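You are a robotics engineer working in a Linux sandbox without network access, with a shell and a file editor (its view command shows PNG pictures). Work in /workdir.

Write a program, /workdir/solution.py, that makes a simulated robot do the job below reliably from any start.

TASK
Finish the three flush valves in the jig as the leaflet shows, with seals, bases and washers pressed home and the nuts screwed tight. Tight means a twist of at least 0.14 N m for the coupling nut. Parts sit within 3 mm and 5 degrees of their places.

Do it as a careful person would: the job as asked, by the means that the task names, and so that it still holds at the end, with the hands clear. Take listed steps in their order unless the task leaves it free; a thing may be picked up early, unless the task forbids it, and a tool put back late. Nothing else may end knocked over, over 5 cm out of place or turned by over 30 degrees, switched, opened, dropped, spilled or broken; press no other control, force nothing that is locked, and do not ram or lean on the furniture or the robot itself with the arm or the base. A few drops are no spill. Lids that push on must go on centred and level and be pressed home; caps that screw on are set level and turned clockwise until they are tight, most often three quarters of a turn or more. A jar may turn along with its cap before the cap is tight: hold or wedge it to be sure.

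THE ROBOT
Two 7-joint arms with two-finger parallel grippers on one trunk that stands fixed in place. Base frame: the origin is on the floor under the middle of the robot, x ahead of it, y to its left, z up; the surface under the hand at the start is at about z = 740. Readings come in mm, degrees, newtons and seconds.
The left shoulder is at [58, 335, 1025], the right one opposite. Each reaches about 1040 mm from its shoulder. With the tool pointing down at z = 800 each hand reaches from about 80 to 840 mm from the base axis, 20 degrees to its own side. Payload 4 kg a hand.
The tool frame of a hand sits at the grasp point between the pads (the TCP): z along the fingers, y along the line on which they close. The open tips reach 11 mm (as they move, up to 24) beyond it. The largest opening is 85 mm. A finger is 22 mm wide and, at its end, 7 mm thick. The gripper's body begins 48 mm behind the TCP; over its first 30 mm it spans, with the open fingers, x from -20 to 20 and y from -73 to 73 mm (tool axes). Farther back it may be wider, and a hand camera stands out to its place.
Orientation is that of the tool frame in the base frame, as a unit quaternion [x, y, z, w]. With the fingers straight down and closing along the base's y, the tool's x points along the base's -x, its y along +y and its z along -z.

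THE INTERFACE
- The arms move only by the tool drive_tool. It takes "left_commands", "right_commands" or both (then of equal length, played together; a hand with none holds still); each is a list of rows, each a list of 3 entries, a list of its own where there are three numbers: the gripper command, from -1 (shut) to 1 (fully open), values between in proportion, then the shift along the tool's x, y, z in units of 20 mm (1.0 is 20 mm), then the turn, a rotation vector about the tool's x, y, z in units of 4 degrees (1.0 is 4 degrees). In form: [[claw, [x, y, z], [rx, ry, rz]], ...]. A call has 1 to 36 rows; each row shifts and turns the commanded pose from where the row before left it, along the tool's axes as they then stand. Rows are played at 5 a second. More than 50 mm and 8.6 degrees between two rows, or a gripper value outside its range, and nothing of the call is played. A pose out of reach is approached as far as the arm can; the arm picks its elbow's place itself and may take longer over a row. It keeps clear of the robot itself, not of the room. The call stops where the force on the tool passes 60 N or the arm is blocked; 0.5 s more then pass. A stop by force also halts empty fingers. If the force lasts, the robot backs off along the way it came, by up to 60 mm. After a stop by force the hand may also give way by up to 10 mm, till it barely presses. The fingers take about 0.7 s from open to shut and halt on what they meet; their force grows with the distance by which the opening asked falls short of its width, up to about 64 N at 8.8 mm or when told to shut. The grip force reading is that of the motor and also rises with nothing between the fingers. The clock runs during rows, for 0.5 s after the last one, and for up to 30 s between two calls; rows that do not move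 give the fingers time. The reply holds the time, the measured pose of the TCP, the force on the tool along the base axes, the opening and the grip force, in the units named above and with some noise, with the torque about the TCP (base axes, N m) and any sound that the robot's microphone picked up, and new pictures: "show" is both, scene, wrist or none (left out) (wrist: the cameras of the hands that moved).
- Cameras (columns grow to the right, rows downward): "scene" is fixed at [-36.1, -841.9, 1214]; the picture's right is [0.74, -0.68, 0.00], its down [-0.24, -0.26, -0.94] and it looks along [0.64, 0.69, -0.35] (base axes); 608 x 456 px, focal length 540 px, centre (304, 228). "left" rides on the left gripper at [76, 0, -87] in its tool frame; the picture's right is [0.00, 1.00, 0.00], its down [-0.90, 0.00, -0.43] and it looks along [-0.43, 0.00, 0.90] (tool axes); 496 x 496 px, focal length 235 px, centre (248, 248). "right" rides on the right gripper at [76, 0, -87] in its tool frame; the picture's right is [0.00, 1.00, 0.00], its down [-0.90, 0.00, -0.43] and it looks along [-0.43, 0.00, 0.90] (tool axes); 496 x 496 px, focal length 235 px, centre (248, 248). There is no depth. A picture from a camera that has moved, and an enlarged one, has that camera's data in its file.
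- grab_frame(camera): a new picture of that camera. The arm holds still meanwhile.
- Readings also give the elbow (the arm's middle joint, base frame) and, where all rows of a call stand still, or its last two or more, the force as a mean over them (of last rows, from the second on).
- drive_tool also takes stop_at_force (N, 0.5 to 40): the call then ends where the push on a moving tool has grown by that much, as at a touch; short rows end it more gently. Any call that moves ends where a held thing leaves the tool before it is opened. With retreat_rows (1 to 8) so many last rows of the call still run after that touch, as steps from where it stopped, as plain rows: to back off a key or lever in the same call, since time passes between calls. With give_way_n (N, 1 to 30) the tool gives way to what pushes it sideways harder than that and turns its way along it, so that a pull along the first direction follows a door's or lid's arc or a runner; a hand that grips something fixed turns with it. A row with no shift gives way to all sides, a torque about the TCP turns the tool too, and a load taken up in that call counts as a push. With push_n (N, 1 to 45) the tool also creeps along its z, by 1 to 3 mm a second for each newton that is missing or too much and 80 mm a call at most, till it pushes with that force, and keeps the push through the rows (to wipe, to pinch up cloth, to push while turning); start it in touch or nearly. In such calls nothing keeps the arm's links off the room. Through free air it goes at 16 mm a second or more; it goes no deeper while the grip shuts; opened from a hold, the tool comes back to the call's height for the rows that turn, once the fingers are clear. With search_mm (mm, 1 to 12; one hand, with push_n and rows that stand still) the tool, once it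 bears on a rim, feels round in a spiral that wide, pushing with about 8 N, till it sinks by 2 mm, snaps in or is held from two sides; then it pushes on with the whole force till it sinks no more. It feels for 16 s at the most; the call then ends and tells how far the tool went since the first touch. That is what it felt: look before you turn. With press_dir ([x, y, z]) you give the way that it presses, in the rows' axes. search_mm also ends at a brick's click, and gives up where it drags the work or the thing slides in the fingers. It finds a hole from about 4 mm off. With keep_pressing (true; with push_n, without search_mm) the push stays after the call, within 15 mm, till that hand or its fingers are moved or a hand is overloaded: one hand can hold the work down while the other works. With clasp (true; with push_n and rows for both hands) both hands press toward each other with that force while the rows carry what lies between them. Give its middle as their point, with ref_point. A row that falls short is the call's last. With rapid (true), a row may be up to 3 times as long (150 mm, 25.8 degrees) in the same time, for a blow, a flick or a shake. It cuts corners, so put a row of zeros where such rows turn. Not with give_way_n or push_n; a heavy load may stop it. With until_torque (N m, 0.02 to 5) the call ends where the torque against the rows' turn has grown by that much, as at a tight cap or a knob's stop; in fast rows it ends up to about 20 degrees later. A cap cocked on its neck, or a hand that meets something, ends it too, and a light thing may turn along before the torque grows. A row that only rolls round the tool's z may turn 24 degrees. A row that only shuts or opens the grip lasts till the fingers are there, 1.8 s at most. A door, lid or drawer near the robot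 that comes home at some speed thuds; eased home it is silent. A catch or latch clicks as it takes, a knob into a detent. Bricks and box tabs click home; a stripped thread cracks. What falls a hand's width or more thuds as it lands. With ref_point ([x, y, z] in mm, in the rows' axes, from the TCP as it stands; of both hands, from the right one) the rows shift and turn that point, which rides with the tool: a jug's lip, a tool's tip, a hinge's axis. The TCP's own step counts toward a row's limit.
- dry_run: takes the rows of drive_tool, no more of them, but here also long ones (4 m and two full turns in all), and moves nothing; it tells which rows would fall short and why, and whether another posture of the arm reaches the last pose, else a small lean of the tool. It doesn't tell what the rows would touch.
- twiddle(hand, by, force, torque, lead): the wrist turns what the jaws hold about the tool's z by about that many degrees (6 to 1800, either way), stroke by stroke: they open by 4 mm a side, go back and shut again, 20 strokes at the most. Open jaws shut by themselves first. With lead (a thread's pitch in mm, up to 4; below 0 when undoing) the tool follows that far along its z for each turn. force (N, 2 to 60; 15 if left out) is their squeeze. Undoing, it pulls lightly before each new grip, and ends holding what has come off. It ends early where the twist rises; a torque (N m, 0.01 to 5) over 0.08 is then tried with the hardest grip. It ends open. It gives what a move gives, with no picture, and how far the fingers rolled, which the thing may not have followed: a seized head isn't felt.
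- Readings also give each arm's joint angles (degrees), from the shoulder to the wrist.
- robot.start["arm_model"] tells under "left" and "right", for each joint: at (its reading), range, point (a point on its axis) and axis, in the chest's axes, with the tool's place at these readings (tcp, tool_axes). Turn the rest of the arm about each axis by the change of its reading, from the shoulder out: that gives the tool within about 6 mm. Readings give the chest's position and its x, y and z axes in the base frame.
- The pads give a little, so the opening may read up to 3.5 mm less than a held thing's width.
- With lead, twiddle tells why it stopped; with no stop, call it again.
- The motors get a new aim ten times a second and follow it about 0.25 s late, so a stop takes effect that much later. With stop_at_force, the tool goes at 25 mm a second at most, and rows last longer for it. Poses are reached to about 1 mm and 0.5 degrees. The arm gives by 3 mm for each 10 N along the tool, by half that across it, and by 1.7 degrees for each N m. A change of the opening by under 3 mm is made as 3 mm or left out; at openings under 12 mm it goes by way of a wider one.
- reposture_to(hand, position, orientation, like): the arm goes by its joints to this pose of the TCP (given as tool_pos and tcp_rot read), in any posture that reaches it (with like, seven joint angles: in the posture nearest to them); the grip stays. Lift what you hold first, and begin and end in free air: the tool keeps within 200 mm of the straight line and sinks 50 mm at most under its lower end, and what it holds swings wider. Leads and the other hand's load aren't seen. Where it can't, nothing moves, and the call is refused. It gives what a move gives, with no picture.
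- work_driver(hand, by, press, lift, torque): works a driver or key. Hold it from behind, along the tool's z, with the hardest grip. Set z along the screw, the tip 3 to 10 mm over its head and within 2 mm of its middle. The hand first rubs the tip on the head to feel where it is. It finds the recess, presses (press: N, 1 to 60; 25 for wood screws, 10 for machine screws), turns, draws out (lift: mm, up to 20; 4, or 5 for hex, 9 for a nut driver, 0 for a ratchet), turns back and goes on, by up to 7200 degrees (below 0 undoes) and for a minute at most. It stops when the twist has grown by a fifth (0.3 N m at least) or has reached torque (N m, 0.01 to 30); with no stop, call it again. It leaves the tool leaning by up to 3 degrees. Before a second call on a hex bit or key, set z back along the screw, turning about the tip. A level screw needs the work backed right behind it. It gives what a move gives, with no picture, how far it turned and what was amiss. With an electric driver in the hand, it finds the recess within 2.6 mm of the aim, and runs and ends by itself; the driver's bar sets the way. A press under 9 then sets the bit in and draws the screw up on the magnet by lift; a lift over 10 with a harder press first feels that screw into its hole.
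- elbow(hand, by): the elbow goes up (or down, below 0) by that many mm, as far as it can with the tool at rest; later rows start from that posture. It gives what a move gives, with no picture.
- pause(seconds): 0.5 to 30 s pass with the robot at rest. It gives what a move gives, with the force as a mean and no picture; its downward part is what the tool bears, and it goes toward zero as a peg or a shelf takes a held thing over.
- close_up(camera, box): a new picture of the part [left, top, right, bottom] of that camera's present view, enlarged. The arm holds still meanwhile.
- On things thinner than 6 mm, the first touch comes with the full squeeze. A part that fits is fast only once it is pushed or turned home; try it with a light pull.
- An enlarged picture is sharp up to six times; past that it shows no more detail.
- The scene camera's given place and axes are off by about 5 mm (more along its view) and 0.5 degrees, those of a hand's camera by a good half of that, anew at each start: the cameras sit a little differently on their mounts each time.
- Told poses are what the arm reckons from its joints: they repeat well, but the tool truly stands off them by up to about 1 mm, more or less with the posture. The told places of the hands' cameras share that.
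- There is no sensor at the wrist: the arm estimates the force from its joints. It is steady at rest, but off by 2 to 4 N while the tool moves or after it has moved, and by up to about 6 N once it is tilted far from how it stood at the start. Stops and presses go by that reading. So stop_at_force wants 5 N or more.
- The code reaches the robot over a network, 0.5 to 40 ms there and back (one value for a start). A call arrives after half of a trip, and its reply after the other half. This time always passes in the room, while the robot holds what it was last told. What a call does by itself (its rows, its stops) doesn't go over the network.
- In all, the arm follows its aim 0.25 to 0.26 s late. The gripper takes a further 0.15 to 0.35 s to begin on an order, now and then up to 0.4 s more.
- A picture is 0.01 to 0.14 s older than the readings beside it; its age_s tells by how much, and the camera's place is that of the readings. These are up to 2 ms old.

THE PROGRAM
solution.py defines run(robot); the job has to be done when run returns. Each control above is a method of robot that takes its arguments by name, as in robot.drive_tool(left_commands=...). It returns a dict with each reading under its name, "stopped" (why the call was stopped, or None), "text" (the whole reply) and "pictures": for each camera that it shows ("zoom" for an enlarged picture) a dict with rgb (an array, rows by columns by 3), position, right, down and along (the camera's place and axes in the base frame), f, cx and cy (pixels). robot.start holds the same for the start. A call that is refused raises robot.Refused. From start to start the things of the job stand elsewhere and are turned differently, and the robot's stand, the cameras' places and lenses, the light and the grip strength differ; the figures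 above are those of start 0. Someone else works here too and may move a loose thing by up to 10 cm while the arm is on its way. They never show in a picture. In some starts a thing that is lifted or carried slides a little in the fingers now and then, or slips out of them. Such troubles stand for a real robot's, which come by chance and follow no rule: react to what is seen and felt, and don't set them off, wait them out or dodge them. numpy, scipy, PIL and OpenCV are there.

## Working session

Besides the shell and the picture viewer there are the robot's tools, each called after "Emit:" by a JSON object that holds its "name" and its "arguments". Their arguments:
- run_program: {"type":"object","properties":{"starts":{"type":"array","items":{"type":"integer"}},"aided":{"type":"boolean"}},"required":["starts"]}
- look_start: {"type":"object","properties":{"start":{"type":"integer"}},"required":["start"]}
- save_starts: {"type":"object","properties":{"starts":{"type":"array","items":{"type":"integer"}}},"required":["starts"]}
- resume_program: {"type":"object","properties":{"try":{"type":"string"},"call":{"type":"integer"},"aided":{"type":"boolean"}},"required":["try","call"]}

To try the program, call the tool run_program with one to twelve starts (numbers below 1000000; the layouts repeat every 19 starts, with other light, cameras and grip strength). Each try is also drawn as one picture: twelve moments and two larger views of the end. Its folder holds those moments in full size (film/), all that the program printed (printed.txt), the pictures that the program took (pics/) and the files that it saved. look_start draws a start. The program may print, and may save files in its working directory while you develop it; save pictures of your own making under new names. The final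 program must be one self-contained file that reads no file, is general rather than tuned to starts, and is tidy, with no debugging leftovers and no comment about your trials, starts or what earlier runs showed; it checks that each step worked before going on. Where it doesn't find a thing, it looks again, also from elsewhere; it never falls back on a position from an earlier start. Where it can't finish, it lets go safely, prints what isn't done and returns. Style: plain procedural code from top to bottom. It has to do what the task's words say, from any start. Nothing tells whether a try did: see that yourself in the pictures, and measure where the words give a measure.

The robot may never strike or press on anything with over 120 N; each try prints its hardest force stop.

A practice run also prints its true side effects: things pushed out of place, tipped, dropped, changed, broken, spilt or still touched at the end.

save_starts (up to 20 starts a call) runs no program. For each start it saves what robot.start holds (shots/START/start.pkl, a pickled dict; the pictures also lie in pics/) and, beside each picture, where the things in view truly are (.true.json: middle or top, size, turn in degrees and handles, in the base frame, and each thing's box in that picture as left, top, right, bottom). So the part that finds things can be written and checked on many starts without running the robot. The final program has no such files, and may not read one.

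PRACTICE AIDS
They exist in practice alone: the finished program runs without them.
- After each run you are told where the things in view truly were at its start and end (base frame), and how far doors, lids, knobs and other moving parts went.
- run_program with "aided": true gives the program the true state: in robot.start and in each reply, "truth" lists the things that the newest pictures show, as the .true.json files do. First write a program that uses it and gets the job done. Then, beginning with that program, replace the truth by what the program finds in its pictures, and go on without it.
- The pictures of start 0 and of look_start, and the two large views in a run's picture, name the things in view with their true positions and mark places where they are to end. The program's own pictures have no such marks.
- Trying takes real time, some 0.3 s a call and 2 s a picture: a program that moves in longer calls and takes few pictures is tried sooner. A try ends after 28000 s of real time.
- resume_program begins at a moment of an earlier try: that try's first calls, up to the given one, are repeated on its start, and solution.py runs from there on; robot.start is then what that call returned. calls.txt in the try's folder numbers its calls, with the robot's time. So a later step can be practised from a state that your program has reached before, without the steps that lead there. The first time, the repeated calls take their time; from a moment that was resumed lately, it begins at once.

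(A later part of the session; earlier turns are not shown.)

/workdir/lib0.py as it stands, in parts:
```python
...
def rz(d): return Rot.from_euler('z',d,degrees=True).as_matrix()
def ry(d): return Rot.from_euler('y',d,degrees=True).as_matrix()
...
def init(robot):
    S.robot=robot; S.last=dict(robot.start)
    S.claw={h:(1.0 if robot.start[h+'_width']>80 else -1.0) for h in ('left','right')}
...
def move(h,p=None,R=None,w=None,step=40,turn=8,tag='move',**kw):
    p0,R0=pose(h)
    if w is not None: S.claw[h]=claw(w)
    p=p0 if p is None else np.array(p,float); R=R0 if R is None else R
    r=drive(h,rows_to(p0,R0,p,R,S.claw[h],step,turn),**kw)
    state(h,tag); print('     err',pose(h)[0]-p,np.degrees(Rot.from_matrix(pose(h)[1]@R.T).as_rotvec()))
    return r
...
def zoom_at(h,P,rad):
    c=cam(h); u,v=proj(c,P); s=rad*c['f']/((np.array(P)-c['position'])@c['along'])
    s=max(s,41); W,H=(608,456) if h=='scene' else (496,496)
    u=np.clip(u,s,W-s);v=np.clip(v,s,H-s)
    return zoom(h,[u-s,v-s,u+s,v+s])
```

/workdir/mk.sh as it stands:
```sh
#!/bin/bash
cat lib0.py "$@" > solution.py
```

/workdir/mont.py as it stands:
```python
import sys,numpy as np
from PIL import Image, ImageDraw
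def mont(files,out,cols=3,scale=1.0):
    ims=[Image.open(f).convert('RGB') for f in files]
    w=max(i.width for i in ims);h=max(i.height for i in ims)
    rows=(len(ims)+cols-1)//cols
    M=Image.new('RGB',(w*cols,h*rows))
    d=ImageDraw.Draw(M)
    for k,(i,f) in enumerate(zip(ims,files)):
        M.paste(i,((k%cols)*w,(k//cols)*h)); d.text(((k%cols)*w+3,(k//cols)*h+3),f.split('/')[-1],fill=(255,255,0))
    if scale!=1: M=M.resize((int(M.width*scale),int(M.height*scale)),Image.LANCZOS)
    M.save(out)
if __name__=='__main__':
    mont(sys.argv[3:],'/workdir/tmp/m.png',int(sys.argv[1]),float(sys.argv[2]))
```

Emit:
{"name": "run_program", "arguments": {"starts": [1]}}

```text
start 1: the program ran to its end; ended at 12 s after 19 calls; force stops 0; side effects: none; picture: runs/005_start1/film.png
truly, at the start (base frame, mm): unsealed flush valve middle [449.0, 485.0, 776.0], turned -91.0 degrees; unsealed flush valve middle [461.0, 374.0, 776.0], turned -88.0 degrees; unsealed flush valve middle [473.0, 263.0, 776.0], turned -85.0 degrees; orange seal middle [279.0, -176.0, 761.0], turned -83.0 degrees; valve base middle [634.0, 9.0, 782.0], turned -26.0 degrees; rubber washer middle [369.0, -166.0, 759.0], turned -83.0 degrees; coupling nut middle [289.0, -40.0, 750.0], turned 162.0 degrees; orange seal middle [292.0, -284.0, 761.0], turned -83.0 degrees; valve base middle [682.0, -338.0, 782.0], turned 102.0 degrees; rubber washer middle [381.0, -273.0, 759.0], turned -83.0 degrees; coupling nut middle [579.0, -310.0, 750.0], turned -123.0 degrees; orange seal middle [304.0, -391.0, 761.0], turned -83.0 degrees; valve base middle [694.0, -191.0, 782.0], turned 158.0 degrees; rubber washer middle [394.0, -381.0, 759.0], turned -83.0 degrees; coupling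 nut middle [498.0, -433.0, 750.0], turned -76.0 degrees; unsealed valve stem middle [461.0, 262.0, 775.0], slid to -0.0 (shut 0.0, open -32.0)
truly, at the end (base frame, mm): unsealed flush valve middle [449.0, 485.0, 776.0], turned -91.0 degrees; unsealed flush valve middle [461.0, 374.0, 776.0], turned -88.0 degrees; unsealed flush valve middle [473.0, 263.0, 776.0], turned -85.0 degrees; orange seal middle [279.0, -176.0, 761.0], turned -83.0 degrees; valve base middle [634.0, 9.0, 782.0], turned -26.0 degrees; rubber washer middle [369.0, -166.0, 759.0], turned -83.0 degrees; coupling nut middle [289.0, -40.0, 750.0], turned 162.0 degrees; orange seal middle [292.0, -284.0, 761.0], turned -83.0 degrees; valve base middle [682.0, -338.0, 782.0], turned 102.0 degrees; rubber washer middle [381.0, -273.0, 759.0], turned -83.0 degrees; coupling nut middle [579.0, -310.0, 750.0], turned -123.0 degrees; orange seal middle [304.0, -391.0, 761.0], turned -83.0 degrees; valve base middle [694.0, -191.0, 782.0], turned 158.0 degrees; rubber washer middle [394.0, -381.0, 759.0], turned -83.0 degrees; coupling nut middle [498.0, -433.0, 750.0], turned -76.0 degrees; seal board middle [336.0, -278.0, 752.0], turned -83.0 degrees
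truly, parts that move: unsealed valve stem slides from 0 (shut) to -32 (open) mm: -0 at the start, -0 to -0 on the way, -0 at the end
   >> right joints allow a turn about the tool's z of: [360.0, -50.0]
[move] t=1.3 right p=[ 400.2 -399.8 1099.9] z=[ 0.  0. -1.] x=[-1.  0.  0.] F=[-1.2, 0.7, 2.9] T=[0.03, -0.06, -0.1] w=85.1 gf=0.0 q=[-71.9, 29.1, -94.0, 90.0, 28.7, 91.8, 158.4] stop=None
     err [ 0.2  0.2 -0.1] [0.23 0.   0.  ]
   >> left joints allow a turn about the tool's z of: [40.0, -350.0]
[move] t=3.0 left p=[ 560.3   29.3 1000.1] z=[-0.  0. -1.] x=[-1. -0.  0.] F=[-0.6, -1.2, -0.2] T=[0.07, -0.08, 0.24] w=85.1 gf=0.1 q=[19.1, 43.2, -28.0, 55.4, 18.8, 85.5, 138.1] stop=None
     err [ 0.3 -0.7  0.1] [0.11 0.23 0.  ]
   >> left joints allow a turn about the tool's z of: [60.0, -360.0]
[move] t=5.7 left p=[500.4 262.7 899.5] z=[ 0.  0. -1.] x=[-1.  0.  0.] F=[0.6, -2.5, -0.2] T=[0.12, 0.22, 0.0] w=85.1 gf=0.0 q=[-10.8, 30.8, -28.7, 98.6, 17.5, 55.0, 155.5] stop=None
     err [ 0.4 -0.3 -0.5] [0. 0. 0.]
   >> left hand out of reach, approached as far as the arm can: row 5 (row 5: joint 6 at its end (1 is at the shoulder); short by 24.0 mm and 6.0 degrees) | left joints allow a turn about the tool's z of: [0.0, -350.0]
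[move] t=8.3 left p=[615.7 263.8 900.5] z=[-0.48 -0.   -0.88] x=[-0.88  0.    0.48] F=[-2.4, -1.7, 0.2] T=[0.04, -0.15, 0.0] w=85.1 gf=0.0 q=[3.4, 69.0, -10.5, 22.3, 5.6, 117.2, 171.6] stop=None
     err [-24.3   0.8   0.5] [-0.22 -6.62  0.07]
   >> left joints allow a turn about the tool's z of: [120.0, -290.0]
[move] t=11.9 left p=[399.7  29.8 950.3] z=[ 0.71 -0.   -0.71] x=[-0.71 -0.   -0.71] F=[1.3, -2.0, 1.6] T=[0.19, 0.21, 0.28] w=85.1 gf=0.1 q=[71.4, 18.9, 4.5, 124.8, 71.8, 41.7, 53.9] stop=None
     err [-0.3 -0.2  0.3] [-0.11  0.08 -0.04]
```

```bash
cd /workdir; python3 mont.py 4 1 $(ls runs/005_start1/pics/*.png | tail -n +4 | grep -v -e 014_left -e 016_left -e 009_left| head -12); ls runs/005_start1/pics/*.png
```

```text
runs/005_start1/pics/000_left.png
runs/005_start1/pics/000_right.png
runs/005_start1/pics/000_scene.png
runs/005_start1/pics/003_left.png
runs/005_start1/pics/004_zoom.png
runs/005_start1/pics/005_zoom.png
runs/005_start1/pics/006_zoom.png
runs/005_start1/pics/007_zoom.png
runs/005_start1/pics/010_left.png
runs/005_start1/pics/011_zoom.png
runs/005_start1/pics/012_zoom.png
runs/005_start1/pics/013_zoom.png
runs/005_start1/pics/015_left.png
runs/005_start1/pics/016_zoom.png
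runs/005_start1/pics/019_left.png
runs/005_start1/pics/020_zoom.png
runs/005_start1/pics/021_zoom.png
```

View /workdir/tmp/m.png

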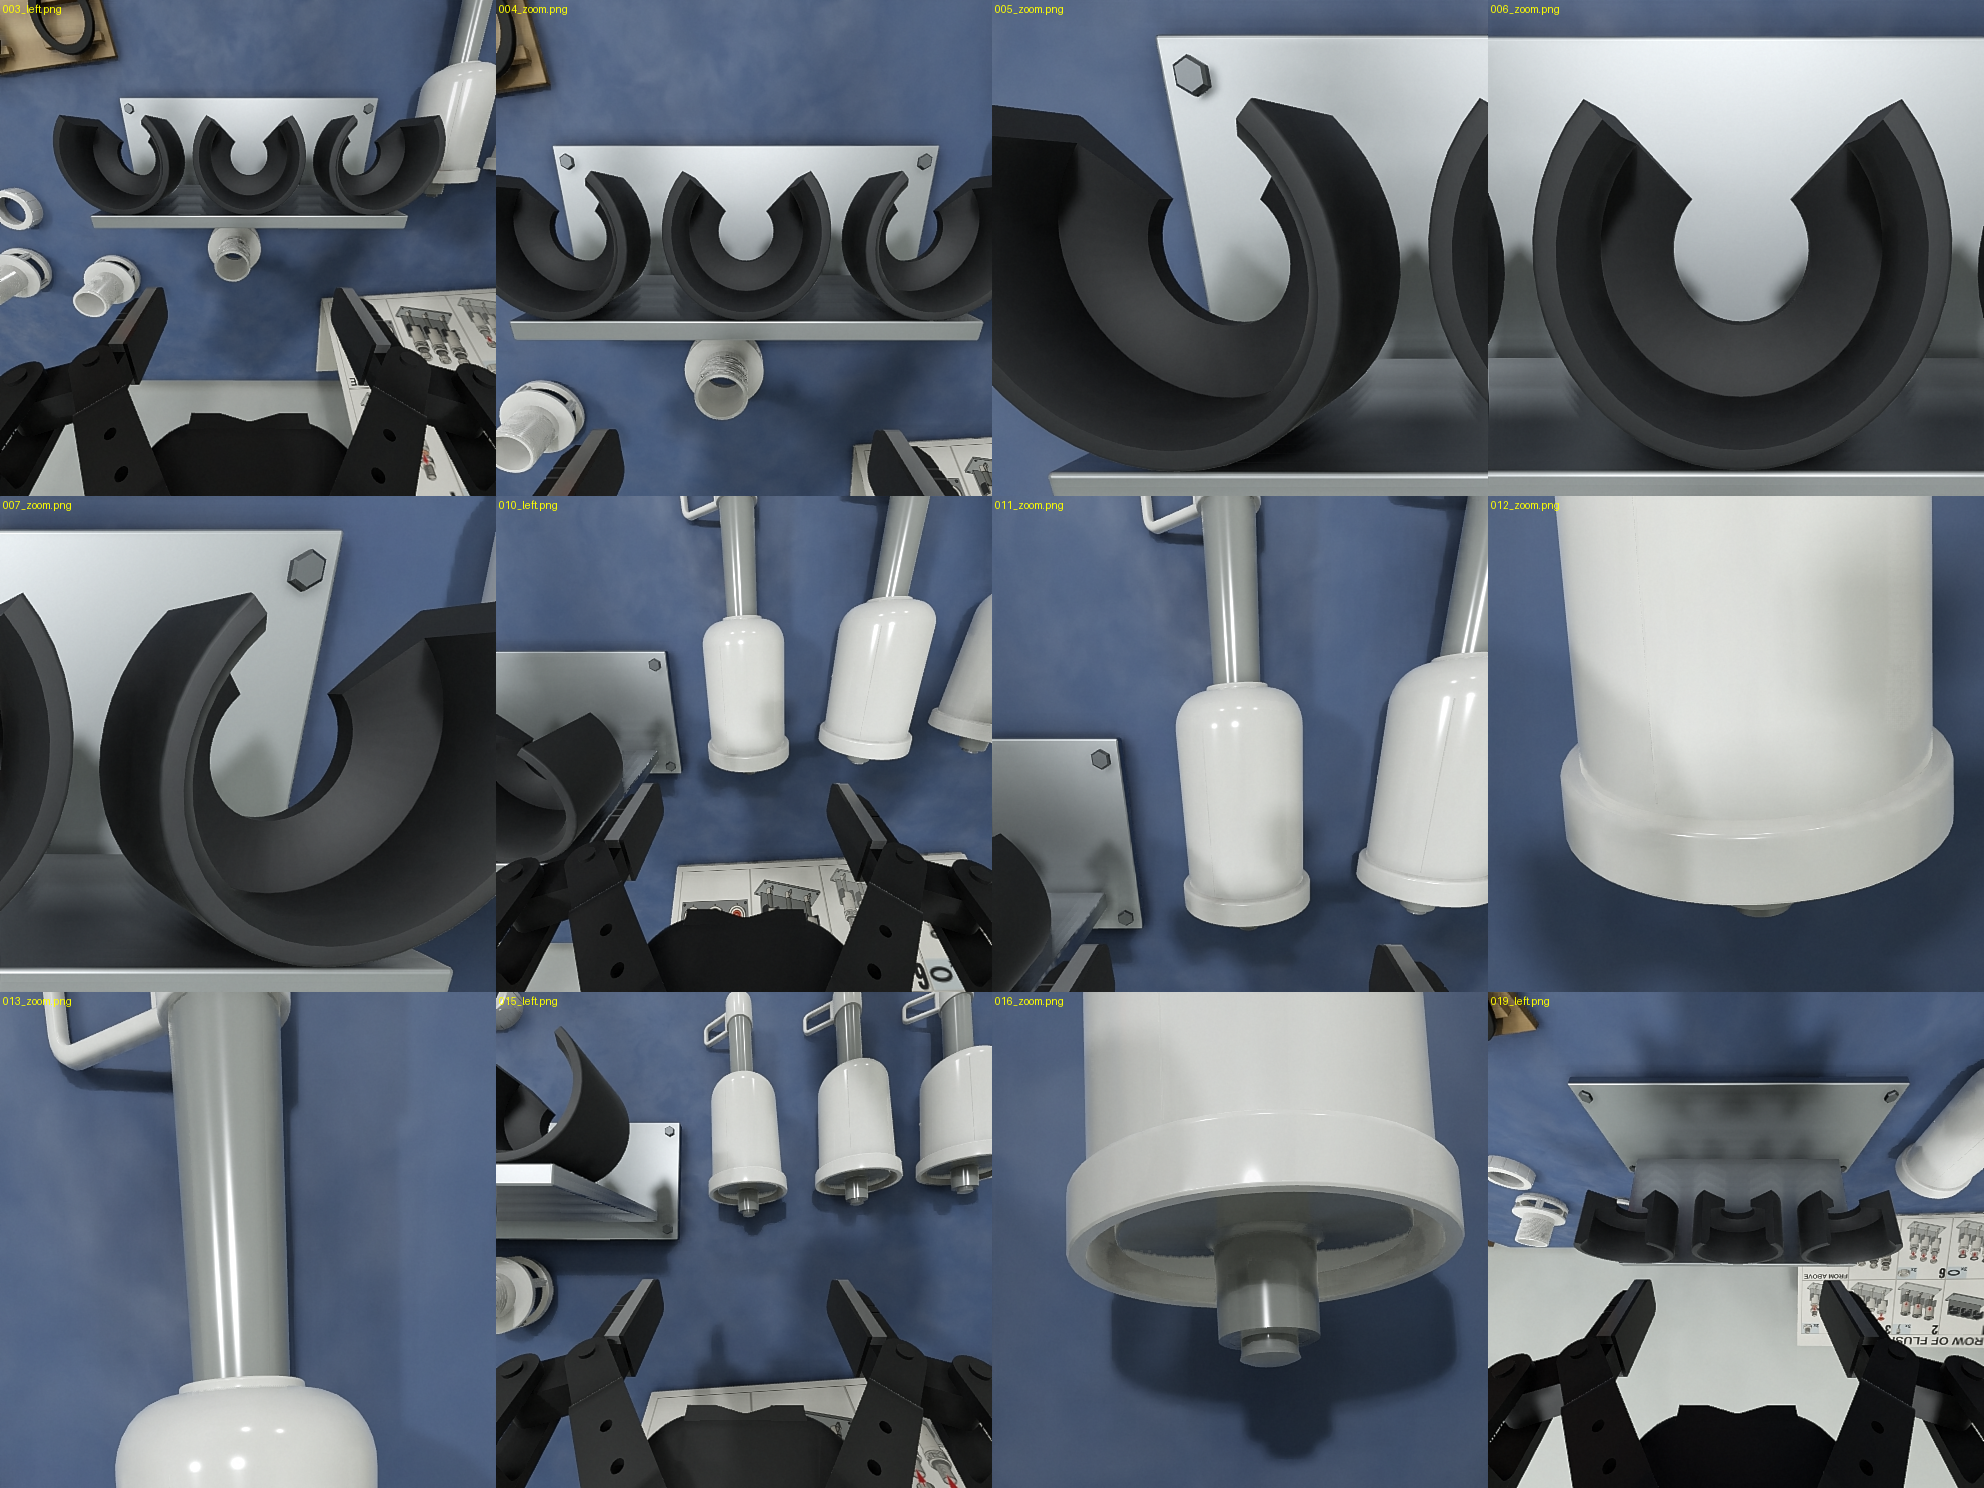

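```bash
cd /workdir; cat > util.py <<'E'
import json,numpy as np,cv2
from PIL import Image
np.set_printoptions(precision=2,suppress=True,linewidth=160)
def load(p):
    p=p[:-4] if p.endswith('.png') else p
    j=json.load(open(p+'.json'))
    d={k:(np.array(v,float) if isinstance(v,list) else v) for k,v in j.items()}
    d['rgb']=np.array(Image.open(p+'.png').convert('RGB'))
    return d
def ray(pic,u,v):
    d=pic['along']+pic['right']*(u-pic['cx'])/pic['f']+pic['down']*(v-pic['cy'])/pic['f']
    return d/np.linalg.norm(d)
def onz(pic,u,v,z):
    d=ray(pic,u,v); return pic['position']+d*(z-pic['position'][2])/d[2]
def tri(obs):
    A=np.zeros((3,3));b=np.zeros(3)
    for pic,u,v in obs:
        d=ray(pic,u,v);M=np.eye(3)-np.outer(d,d);A+=M;b+=M@pic['position']
    P=np.linalg.solve(A,b)
    return P,[round(float(np.linalg.norm(np.cross(P-pic['position'],ray(pic,u,v)))),2) for pic,u,v in obs]
def proj(pic,P):
    d=np.asarray(P,float)-pic['position']
    z=d@pic['along']
    return np.stack([pic['cx']+pic['f']*(d@pic['right'])/z,pic['cy']+pic['f']*(d@pic['down'])/z],-1)
E
python3 - <<'E'
from util import *
L=lambda n:load('runs/005_start1/pics/'+n)
a,b,c,d=L('003_left'),L('019_left'),L('010_left'),L('015_left')
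z6=L('006_zoom');z16=L('016_zoom');z11=L('011_zoom');z12=L('012_zoom');z13=L('013_zoom')
print('plate FL',tri([(a,378,98),(c,170,156),(d,184,131)]))
print('plate BL',tri([(c,185,277),(d,183,247)]))
print('plate FR',onz(a,120,98,748))
print('horn',tri([(a,207,115),(b,204,258)]),tri([(a,292,115),(b,296,258)]))
print('wall top',tri([(a,405,228),(d,56,193)]),tri([(a,408,215),(d,56,172)]))
for z in (900,905,910):
  print(z,[onz(z6,u,v,z) for u,v in [(45,245),(464,245),(68,245),(441,245),(254,470)]])
print('knob',tri([(z16,279,366),(L('010_left'),363,268)]))
E
python3 mont.py 2 1 runs/005_start1/pics/02[01]_zoom.png
```

```text
plate FL (array([441.21, 189.97, 749.11]), [0.44, 0.22, 0.33])
plate BL (array([575.07, 189.9 , 749.44]), [1.03, 1.03])
plate FR [ 441.57 -126.04  748.  ]
horn (array([470.07,  -2.07, 900.63]), [3.93, 3.93]) (array([469.92,  65.37, 900.49]), [4.58, 4.58])
wall top (array([555.8 , 166.74, 895.71]), [0.21, 0.21]) (array([544.49, 166.08, 895.33]), [0.1, 0.1])
900 [array([495.66, -10.46, 900.  ]), array([495.7 ,  73.32, 900.  ]), array([495.66,  -5.87, 900.  ]), array([495.69,  68.72, 900.  ]), array([542.32,  31.43, 900.  ])]
905 [array([495.35,  -9.39, 905.  ]), array([495.39,  72.15, 905.  ]), array([495.35,  -4.92, 905.  ]), array([495.38,  67.67, 905.  ]), array([540.76,  31.38, 905.  ])]
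910 [array([495.04,  -8.32, 910.  ]), array([495.08,  70.99, 910.  ]), array([495.04,  -3.97, 910.  ]), array([495.07,  66.63, 910.  ]), array([539.21,  31.33, 910.  ])]
knob (array([534.1 , 305.75, 840.87]), [46.76, 46.76])
```

View /workdir/tmp/m.png

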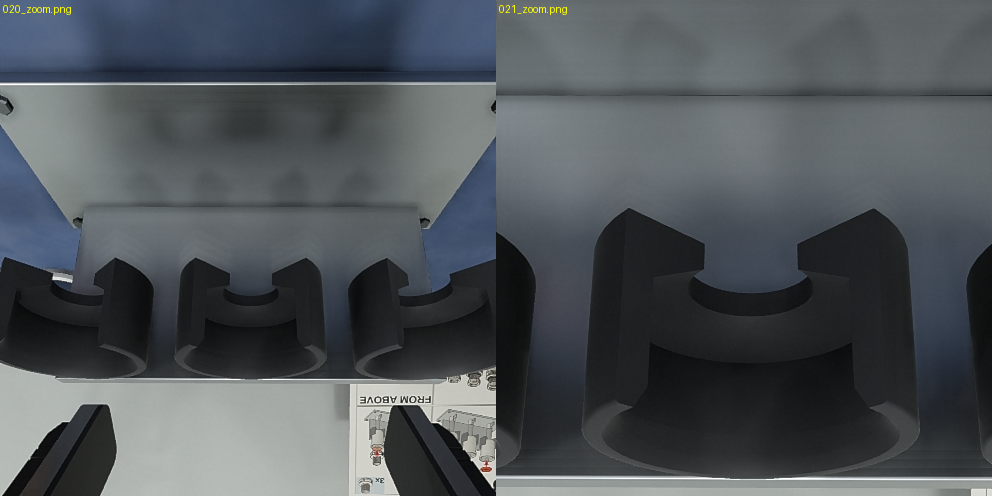

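```bash
cd /workdir; cat > truth.py <<'E'
import json
def things(i):
    seen={}
    for c in ['scene','left','right']:
        for t in json.load(open(f'/workdir/shots/{i%19}/pics/000_{c}.true.json'))['things']:
            seen[(t['name'],tuple(t['centre']))]=t
    out={}
    for (n,c),t in seen.items(): out.setdefault(n,[]).append(c)
    return out
E
python3 - <<'E'
from util import *
from truth import things
ims=[]
for i in range(19):
    v=min(things(i)['unsealed flush valve'],key=lambda c:c[1])
    p=load(f'shots/{i}/pics/000_left'); im=p['rgb'].copy()
    c=np.array([v[0]+27,v[1]-231,0.])
    for dy in (-95,0,95):
        a=np.linspace(0,6.3,40);P=c+np.c_[44*np.cos(a),dy+44*np.sin(a),0*a+900]
        cv2.polylines(im,[proj(p,P).astype(np.int32)],True,(255,0,0),1)
    P=c+np.array([[-59,-158,748],[-59,158,748],[75,158,748],[75,-158,748]])
    cv2.polylines(im,[proj(p,P).astype(np.int32)],True,(0,255,0),1)
    ims.append(cv2.resize(im[60:400],None,fx=.75,fy=.75,interpolation=cv2.INTER_AREA))
ims.append(ims[0]*0)
Image.fromarray(np.vstack([np.hstack(ims[j:j+5]) for j in range(0,20,5)])).save('tmp/m.png')
E
```

```text
(no output)
```

View /workdir/tmp/m.png

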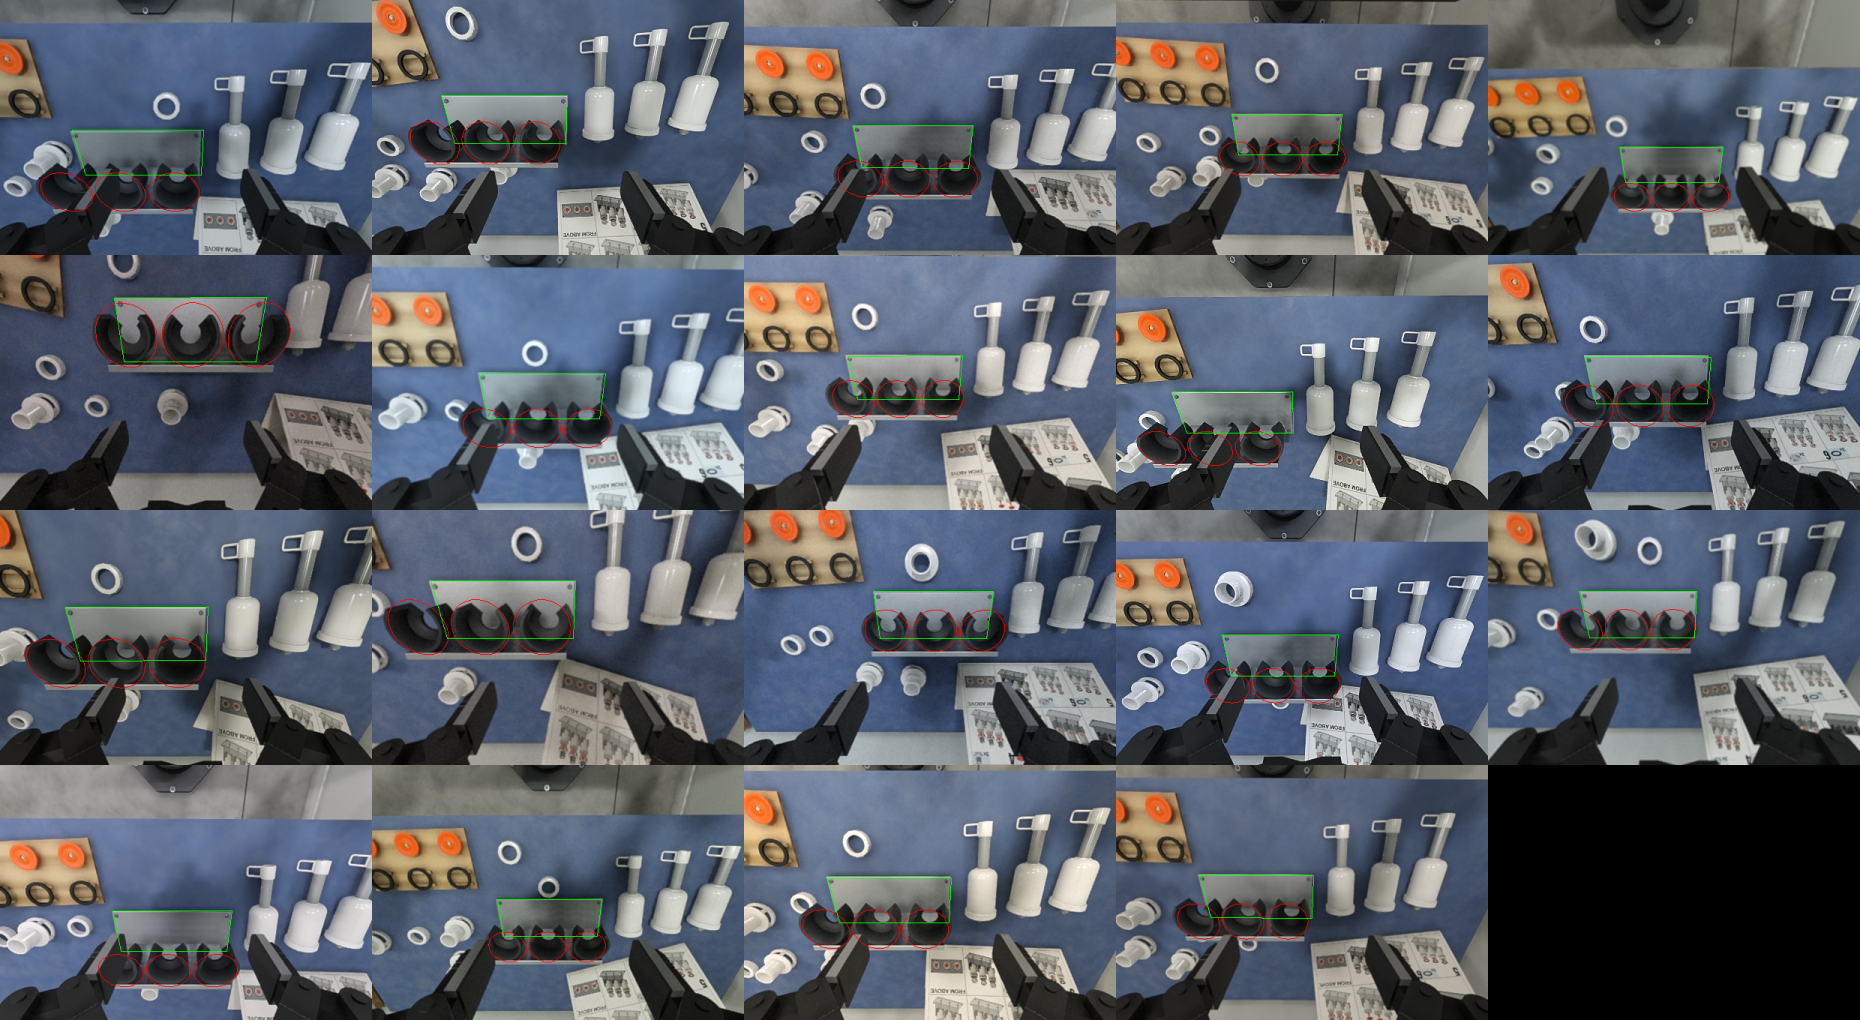

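```bash
cd /workdir; cat >> lib0.py <<'E'
def aim(az,tilt): return rz(az)@ry(-tilt)@np.diag([1.,-1,-1])
def view(h,P,az,tilt,dist,tag='view'):
    R=aim(az,tilt)
    d=R@np.array([-.30,0,.954])
    return move(h,np.array(P)-d*dist-R@[76,0,-87],R,tag=tag)
E
cat > e3.py <<'E'
def run(robot):
    init(robot)
    move('left',[430,300,1100],aim(270,0))
    move('left',[430,300,1100],aim(360,10))
    P=[292,-284,762]
    for az,tilt,d in [(170,0,230),(90,0,230),(0,0,230),(-80,0,230),(0,35,230),(45,35,230),(-45,35,230),(0,35,330)]:
        view('right',P,az,tilt,d); zoom_at('right',P,45)
    P=[579,-310,755]
    for az,tilt,d in [(0,25,230),(0,60,230),(40,45,230)]:
        view('right',P,az,tilt,d); zoom_at('right',P,45)
    P=[682,-338,782]
    for az,tilt,d in [(0,25,260),(0,70,230),(30,50,260)]:
        view('right',P,az,tilt,d); zoom_at('right',P,65)
    P=[381,-273,759]
    for az,tilt,d in [(0,20,230),(0,55,230),(60,45,230)]:
        view('right',P,az,tilt,d); zoom_at('right',P,45)
    move('right',[450,-600,1100],aim(0,20))
    P=[279,-176,762]
    move('left',[400,0,1050],aim(-30,0))
    for az,tilt,d in [(-150,0,230),(-70,0,230),(0,0,230),(-60,30,230),(-100,30,230),(-60,30,330)]:
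        view('left',P,az,tilt,d); zoom_at('left',P,45)
    move('left',[350,0,1050],aim(-30,20))
    P=[500,32,880]
    for az,tilt,d in [(0,20,300),(0,60,300),(-50,50,300)]:
        view('left',P,az,tilt,d); zoom_at('left',P,170); zoom_at('left',P,65)
    P=[430,262,776]
    for az,tilt,d in [(0,15,300),(-60,45,300),(0,50,300)]:
        view('left',P,az,tilt,d); zoom_at('left',P,150); zoom_at('left',[520,266,780],55); zoom_at('left',[410,260,775],55); zoom_at('left',[320,250,765],55)
E
./mk.sh e3.py
```

```text
(no output)
```

Emit:
{"name": "run_program", "arguments": {"starts": [1]}}

```text
start 1: the program ran to its end; ended at 77 s after 75 calls; force stops 0; side effects: none; picture: runs/006_start1/film.png
truly, at the start (base frame, mm): unsealed flush valve middle [449.0, 485.0, 776.0], turned -91.0 degrees; unsealed flush valve middle [461.0, 374.0, 776.0], turned -88.0 degrees; unsealed flush valve middle [473.0, 263.0, 776.0], turned -85.0 degrees; orange seal middle [279.0, -176.0, 761.0], turned -83.0 degrees; valve base middle [634.0, 9.0, 782.0], turned -26.0 degrees; rubber washer middle [369.0, -166.0, 759.0], turned -83.0 degrees; coupling nut middle [289.0, -40.0, 750.0], turned 162.0 degrees; orange seal middle [292.0, -284.0, 761.0], turned -83.0 degrees; valve base middle [682.0, -338.0, 782.0], turned 102.0 degrees; rubber washer middle [381.0, -273.0, 759.0], turned -83.0 degrees; coupling nut middle [579.0, -310.0, 750.0], turned -123.0 degrees; orange seal middle [304.0, -391.0, 761.0], turned -83.0 degrees; valve base middle [694.0, -191.0, 782.0], turned 158.0 degrees; rubber washer middle [394.0, -381.0, 759.0], turned -83.0 degrees; coupling nut middle [498.0, -433.0, 750.0], turned -76.0 degrees; unsealed valve stem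 middle [461.0, 262.0, 775.0], slid to -0.0 (shut 0.0, open -32.0)
truly, at the end (base frame, mm): unsealed flush valve middle [449.0, 485.0, 776.0], turned -91.0 degrees; unsealed flush valve middle [461.0, 374.0, 776.0], turned -88.0 degrees; unsealed flush valve middle [473.0, 263.0, 776.0], turned -85.0 degrees; orange seal middle [279.0, -176.0, 761.0], turned -83.0 degrees; valve base middle [634.0, 9.0, 782.0], turned -26.0 degrees; rubber washer middle [369.0, -166.0, 759.0], turned -83.0 degrees; coupling nut middle [289.0, -40.0, 750.0], turned 162.0 degrees; orange seal middle [292.0, -284.0, 761.0], turned -83.0 degrees; valve base middle [682.0, -338.0, 782.0], turned 102.0 degrees; rubber washer middle [381.0, -273.0, 759.0], turned -83.0 degrees; coupling nut middle [579.0, -310.0, 750.0], turned -123.0 degrees; orange seal middle [304.0, -391.0, 761.0], turned -83.0 degrees; valve base middle [694.0, -191.0, 782.0], turned 158.0 degrees; rubber washer middle [394.0, -381.0, 759.0], turned -83.0 degrees; coupling nut middle [498.0, -433.0, 750.0], turned -76.0 degrees; unsealed valve stem middle [449.0, 374.0, 775.0], slid to -0.0 (shut 0.0, open -32.0)
truly, parts that move: unsealed valve stem slides from 0 (shut) to -32 (open) mm: -0 at the start, -0 to -0 on the way, -0 at the end
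 allow a turn about the tool's z of: [260.0, -140.0]
[move] t=65.6 left p=[ 349.7   -0.3 1049.7] z=[ 0.3  -0.17 -0.94] x=[ 0.82 -0.47  0.34] F=[-2.3, -1.9, 0.9] T=[0.2, -0.15, 0.17] w=85.1 gf=0.1 q=[8.3, 11.6, -54.6, 101.7, 23.9, 56.2, -41.8] stop=None
     err [-0.3 -0.3 -0.3] [0.09 0.08 0.24]
   >> left joints allow a turn about the tool's z of: [270.0, -120.0]
[view] t=67.0 left p=[ 445.2   32.7 1071.7] z=[ 0.34 -0.   -0.94] x=[ 0.94 -0.    0.34] F=[-0.6, -0.5, -1.8] T=[-0.06, -0.06, -0.07] w=85.1 gf=0.1 q=[15.8, 18.6, -42.3, 88.0, 31.0, 68.6, -64.3] stop=None
     err [ 0.17  0.7  -0.28] [-0.07 -0.04 -0.25]
   >> left joints allow a turn about the tool's z of: [320.0, -20.0]
[view] t=69.1 left p=[334.5  30.6 992.6] z=[ 0.87 -0.   -0.5 ] x=[0.5  0.   0.87] F=[0.8, -1.4, 1.2] T=[0.01, 0.24, 0.21] w=85.1 gf=0.1 q=[76.8, 21.0, -14.9, 130.1, 76.9, 69.1, -148.4] stop=None
     err [ 0.01 -1.4   0.88] [-0.2  -0.26 -0.11]
   >> left hand out of reach, approached as far as the arm can: row 3 (row 3: joint 4 at its end (1 is at the shoulder); short by 7.0 mm and 3.0 degrees) | left joints allow a turn about the tool's z of: [310.0, -30.0]
[view] t=70.4 left p=[ 361.7   72.6 1001.9] z=[ 0.79 -0.26 -0.56] x=[ 0.52 -0.19  0.83] F=[2.1, -1.7, -1.0] T=[-0.22, 0.12, 0.24] w=85.1 gf=0.0 q=[49.8, 4.6, -23.3, 145.0, 101.0, 45.3, -141.1] stop=None
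     err [-46.   -69.4  -16.87] [-2.54 -5.7  31.19]
   >> left joints allow a turn about the tool's z of: [190.0, -150.0]
[view] t=73.3 left p=[391.6 262.4 972.1] z=[ 0.26 -0.   -0.97] x=[0.97 0.   0.26] F=[1.1, -2.2, -0.6] T=[0.28, 0.15, 0.06] w=85.1 gf=0.0 q=[36.2, -0.9, 21.3, 124.7, 6.3, 41.6, -19.1] stop=None
     err [-0.37  0.4   0.06] [-0.13 -0.17  0.1 ]
   >> left joints allow a turn about the tool's z of: [180.0, -320.0]
[view] t=76.1 left p=[364.4 375.6 926.2] z=[ 0.35 -0.62 -0.7 ] x=[ 0.35 -0.61  0.71] F=[0.4, -1.5, 1.9] T=[0.1, 0.19, 0.14] w=85.1 gf=0.1 q=[75.2, -52.8, 96.3, 131.0, 11.7, 37.9, 77.8] stop=None
     err [-0.12  0.19 -0.56] [-0.26 -0.1  -0.09]
   >> left hand out of reach, approached as far as the arm can: row 2 (row 2: joint 4 at its end (1 is at the shoulder); short by 4.0 mm and 2.0 degrees) | left joints allow a turn about the tool's z of: [210.0, -320.0]
[view] t=77.0 left p=[347.2 351.  924.2] z=[ 0.49 -0.52 -0.7 ] x=[ 0.47 -0.51  0.72] F=[0.2, 1.9, 0.4] T=[-0.49, 0.28, -0.16] w=85.1 gf=0.1 q=[67.6, -47.1, 92.5, 144.8, 7.7, 20.2, 71.5] stop=None
     err [60.8  89.    9.43] [  2.2    3.85 -46.83]
```

```bash
cd /workdir; grep -v -e 'err' -e '>> .* joints allow a turn about the tool.s z of: \[[-0-9., ]*\]$' runs/006_start1/printed.txt | sed -e 's/F=.*q=/q=/' | cut -c1-200;  python3 mont.py 8 0.5 $(ls runs/006_start1/pics/*.png | tail -n +4)
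```

```text
[move] t=2.9 left p=[ 429.7  300.7 1100.4] z=[ 0.   -0.01 -1.  ] x=[ 0.01 -1.    0.01] q=[-7.2, 8.5, -13.4, 87.5, 1.7, 84.2, 83.5] stop=None
[move] t=5.8 left p=[ 430.3  299.8 1100.4] z=[ 0.17 -0.   -0.98] x=[ 0.98 -0.01  0.17] q=[-3.0, 1.1, -8.4, 96.3, 1.1, 72.7, -5.4] stop=None
[view] t=7.7 right p=[ 298.6 -284.9  894.5] z=[-0.  0. -1.] x=[-0.99  0.17  0.  ] q=[-52.1, 21.4, -77.0, 132.7, 29.1, 46.3, 125.2] stop=None
[view] t=10.4 right p=[ 292.6 -291.1  894.7] z=[ 0.01 -0.   -1.  ] x=[ 0.  1. -0.] q=[-40.2, 9.4, -54.7, 134.2, 12.1, 40.7, 66.4] stop=None
[view] t=13.4 right p=[ 284.7 -284.1  894.6] z=[-0. -0. -1.] x=[ 1. -0.  0.] q=[-23.9, 5.8, -37.5, 135.3, 5.6, 40.2, -17.8] stop=None
[view] t=15.9 right p=[ 291.1 -277.   894.7] z=[-0.  0. -1.] x=[ 0.17 -0.98 -0.  ] q=[-11.9, 6.1, -26.2, 134.3, 3.9, 40.4, -97.1] stop=None
[view] t=18.0 right p=[ 265.6 -279.1  886.3] z=[ 0.18 -0.1  -0.98] x=[ 0.56 -0.81  0.19] q=[-59.1, -2.5, -81.4, 144.8, 14.2, 28.7, -89.2] stop=None
[view] t=18.7 right p=[ 265.5 -279.2  886.4] z=[ 0.19 -0.1  -0.98] x=[ 0.57 -0.8   0.19] q=[-59.0, -3.6, -80.0, 144.9, 11.4, 28.3, -85.2] stop=None
[view] t=19.6 right p=[ 263.  -271.9  885.2] z=[ 0.21 -0.14 -0.97] x=[ 0.58 -0.78  0.24] q=[-65.3, -7.5, -89.9, 145.0, 10.5, 27.9, -86.7] stop=None
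[view] t=20.6 right p=[ 261.7 -271.4  888.3] z=[ 0.22 -0.14 -0.97] x=[ 0.59 -0.77  0.24] q=[-56.9, -3.2, -86.8, 145.1, 20.7, 29.8, -99.3] stop=None
[view] t=25.9 right p=[ 517.3 -309.4  871.7] z=[ 0.42 -0.01 -0.91] x=[0.91 0.   0.42] q=[-156.0, -24.3, -148.5, 124.2, -55.0, 16.1, 53.5] stop=None
[view] t=30.3 right p=[ 492.1 -309.9  846.6] z=[ 0.66 -0.   -0.75] x=[0.75 0.   0.66] q=[-127.2, -70.5, -85.9, 144.9, -117.2, 80.6, 100.0] stop=None
[view] t=32.1 right p=[ 503.5 -373.2  843.3] z=[ 0.54  0.46 -0.71] x=[0.54 0.46 0.71] q=[-170.2, -63.6, -104.2, 126.8, -96.3, 103.8, 152.8] stop=None
[view] t=34.3 right p=[ 615.4 -338.   929.1] z=[ 0.42 -0.   -0.91] x=[ 0.91 -0.    0.42] q=[-137.0, -62.3, -83.6, 101.8, -83.5, 78.0, 62.4] stop=None
[view] t=36.4 right p=[ 565.3 -338.4  838.2] z=[ 0.89  0.   -0.46] x=[ 0.46 -0.    0.89] q=[-136.5, -92.4, -98.0, 145.1, -159.6, 99.3, 97.7] stop=None
[view] t=37.9 right p=[ 577.4 -398.8  887.4] z=[ 0.66  0.38 -0.64] x=[0.55 0.33 0.77] q=[-165.4, -74.7, -89.0, 120.3, -113.7, 117.5, 128.3] stop=None
[view] t=41.6 right p=[ 376.1 -294.   884.5] z=[ 0.41  0.05 -0.91] x=[0.91 0.07 0.41] q=[-110.5, -30.4, -86.2, 144.7, -78.5, 41.7, 88.2] stop=None
[view] t=42.4 right p=[ 376.1 -294.1  884.5] z=[ 0.41  0.05 -0.91] x=[0.91 0.07 0.41] q=[-110.5, -30.4, -86.2, 144.8, -78.5, 41.7, 88.2] stop=None
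[view] t=43.1 right p=[ 376.  -293.9  885.5] z=[ 0.41  0.06 -0.91] x=[0.91 0.08 0.41] q=[-110.5, -30.1, -86.0, 144.6, -78.1, 41.8, 88.5] stop=None
[move] t=45.6 right p=[ 450.  -601.2 1099.4] z=[ 0.34  0.01 -0.94] x=[0.94 0.01 0.34] q=[-175.4, -27.1, -99.8, 85.8, -46.3, 84.6, 76.3] stop=None
[move] t=48.4 left p=[ 400.4    0.8 1048.7] z=[-0.    0.01 -1.  ] x=[ 0.87 -0.5  -0.01] q=[28.5, 25.3, -24.9, 75.9, 10.6, 81.3, -23.0] stop=None
[view] t=52.1 left p=[ 284.8 -173.1  894.2] z=[-0.  0. -1.] x=[-0.87 -0.49 -0.  ] q=[41.9, 49.4, -48.5, 75.5, 36.9, 71.2, 58.4] stop=None
[view] t=54.9 left p=[ 276.5 -168.9  895. ] z=[ 0. -0. -1.] x=[ 0.34 -0.94  0.  ] q=[50.2, 42.8, -29.9, 78.0, 22.0, 64.7, -12.8] stop=None
[view] t=57.9 left p=[ 272.  -176.   893.5] z=[ 0.   -0.01 -1.  ] x=[ 1.  0. -0.] q=[60.7, 40.4, -11.5, 77.6, 8.2, 62.5, -73.3] stop=None
[view] t=60.3 left p=[ 242.7 -113.9  872.9] z=[ 0.25 -0.43 -0.87] x=[ 0.43 -0.75  0.5 ] q=[78.4, 23.3, 9.2, 125.9, 51.9, 2.7, -62.0] stop=None
[view] t=62.1 left p=[ 292.9 -105.2  874.2] z=[-0.09 -0.49 -0.87] x=[-0.15 -0.85  0.5 ] q=[4.9, 49.5, -68.1, 114.2, 57.1, 28.2, -1.9] stop=None
[view] t=64.0 left p=[231.3 -94.1 970.5] z=[ 0.25 -0.44 -0.87] x=[ 0.43 -0.75  0.5 ] q=[28.3, 15.0, -51.9, 120.0, 45.8, 28.1, -53.1] stop=None
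[move] t=65.6 left p=[ 349.7   -0.3 1049.7] z=[ 0.3  -0.17 -0.94] x=[ 0.82 -0.47  0.34] q=[8.3, 11.6, -54.6, 101.7, 23.9, 56.2, -41.8] stop=None
[view] t=67.0 left p=[ 445.2   32.7 1071.7] z=[ 0.34 -0.   -0.94] x=[ 0.94 -0.    0.34] q=[15.8, 18.6, -42.3, 88.0, 31.0, 68.6, -64.3] stop=None
[view] t=69.1 left p=[334.5  30.6 992.6] z=[ 0.87 -0.   -0.5 ] x=[0.5  0.   0.87] q=[76.8, 21.0, -14.9, 130.1, 76.9, 69.1, -148.4] stop=None
[view] t=70.4 left p=[ 361.7   72.6 1001.9] z=[ 0.79 -0.26 -0.56] x=[ 0.52 -0.19  0.83] q=[49.8, 4.6, -23.3, 145.0, 101.0, 45.3, -141.1] stop=None
[view] t=73.3 left p=[391.6 262.4 972.1] z=[ 0.26 -0.   -0.97] x=[0.97 0.   0.26] q=[36.2, -0.9, 21.3, 124.7, 6.3, 41.6, -19.1] stop=None
[view] t=76.1 left p=[364.4 375.6 926.2] z=[ 0.35 -0.62 -0.7 ] x=[ 0.35 -0.61  0.71] q=[75.2, -52.8, 96.3, 131.0, 11.7, 37.9, 77.8] stop=None
[view] t=77.0 left p=[347.2 351.  924.2] z=[ 0.49 -0.52 -0.7 ] x=[ 0.47 -0.51  0.72] q=[67.6, -47.1, 92.5, 144.8, 7.7, 20.2, 71.5] stop=None
```

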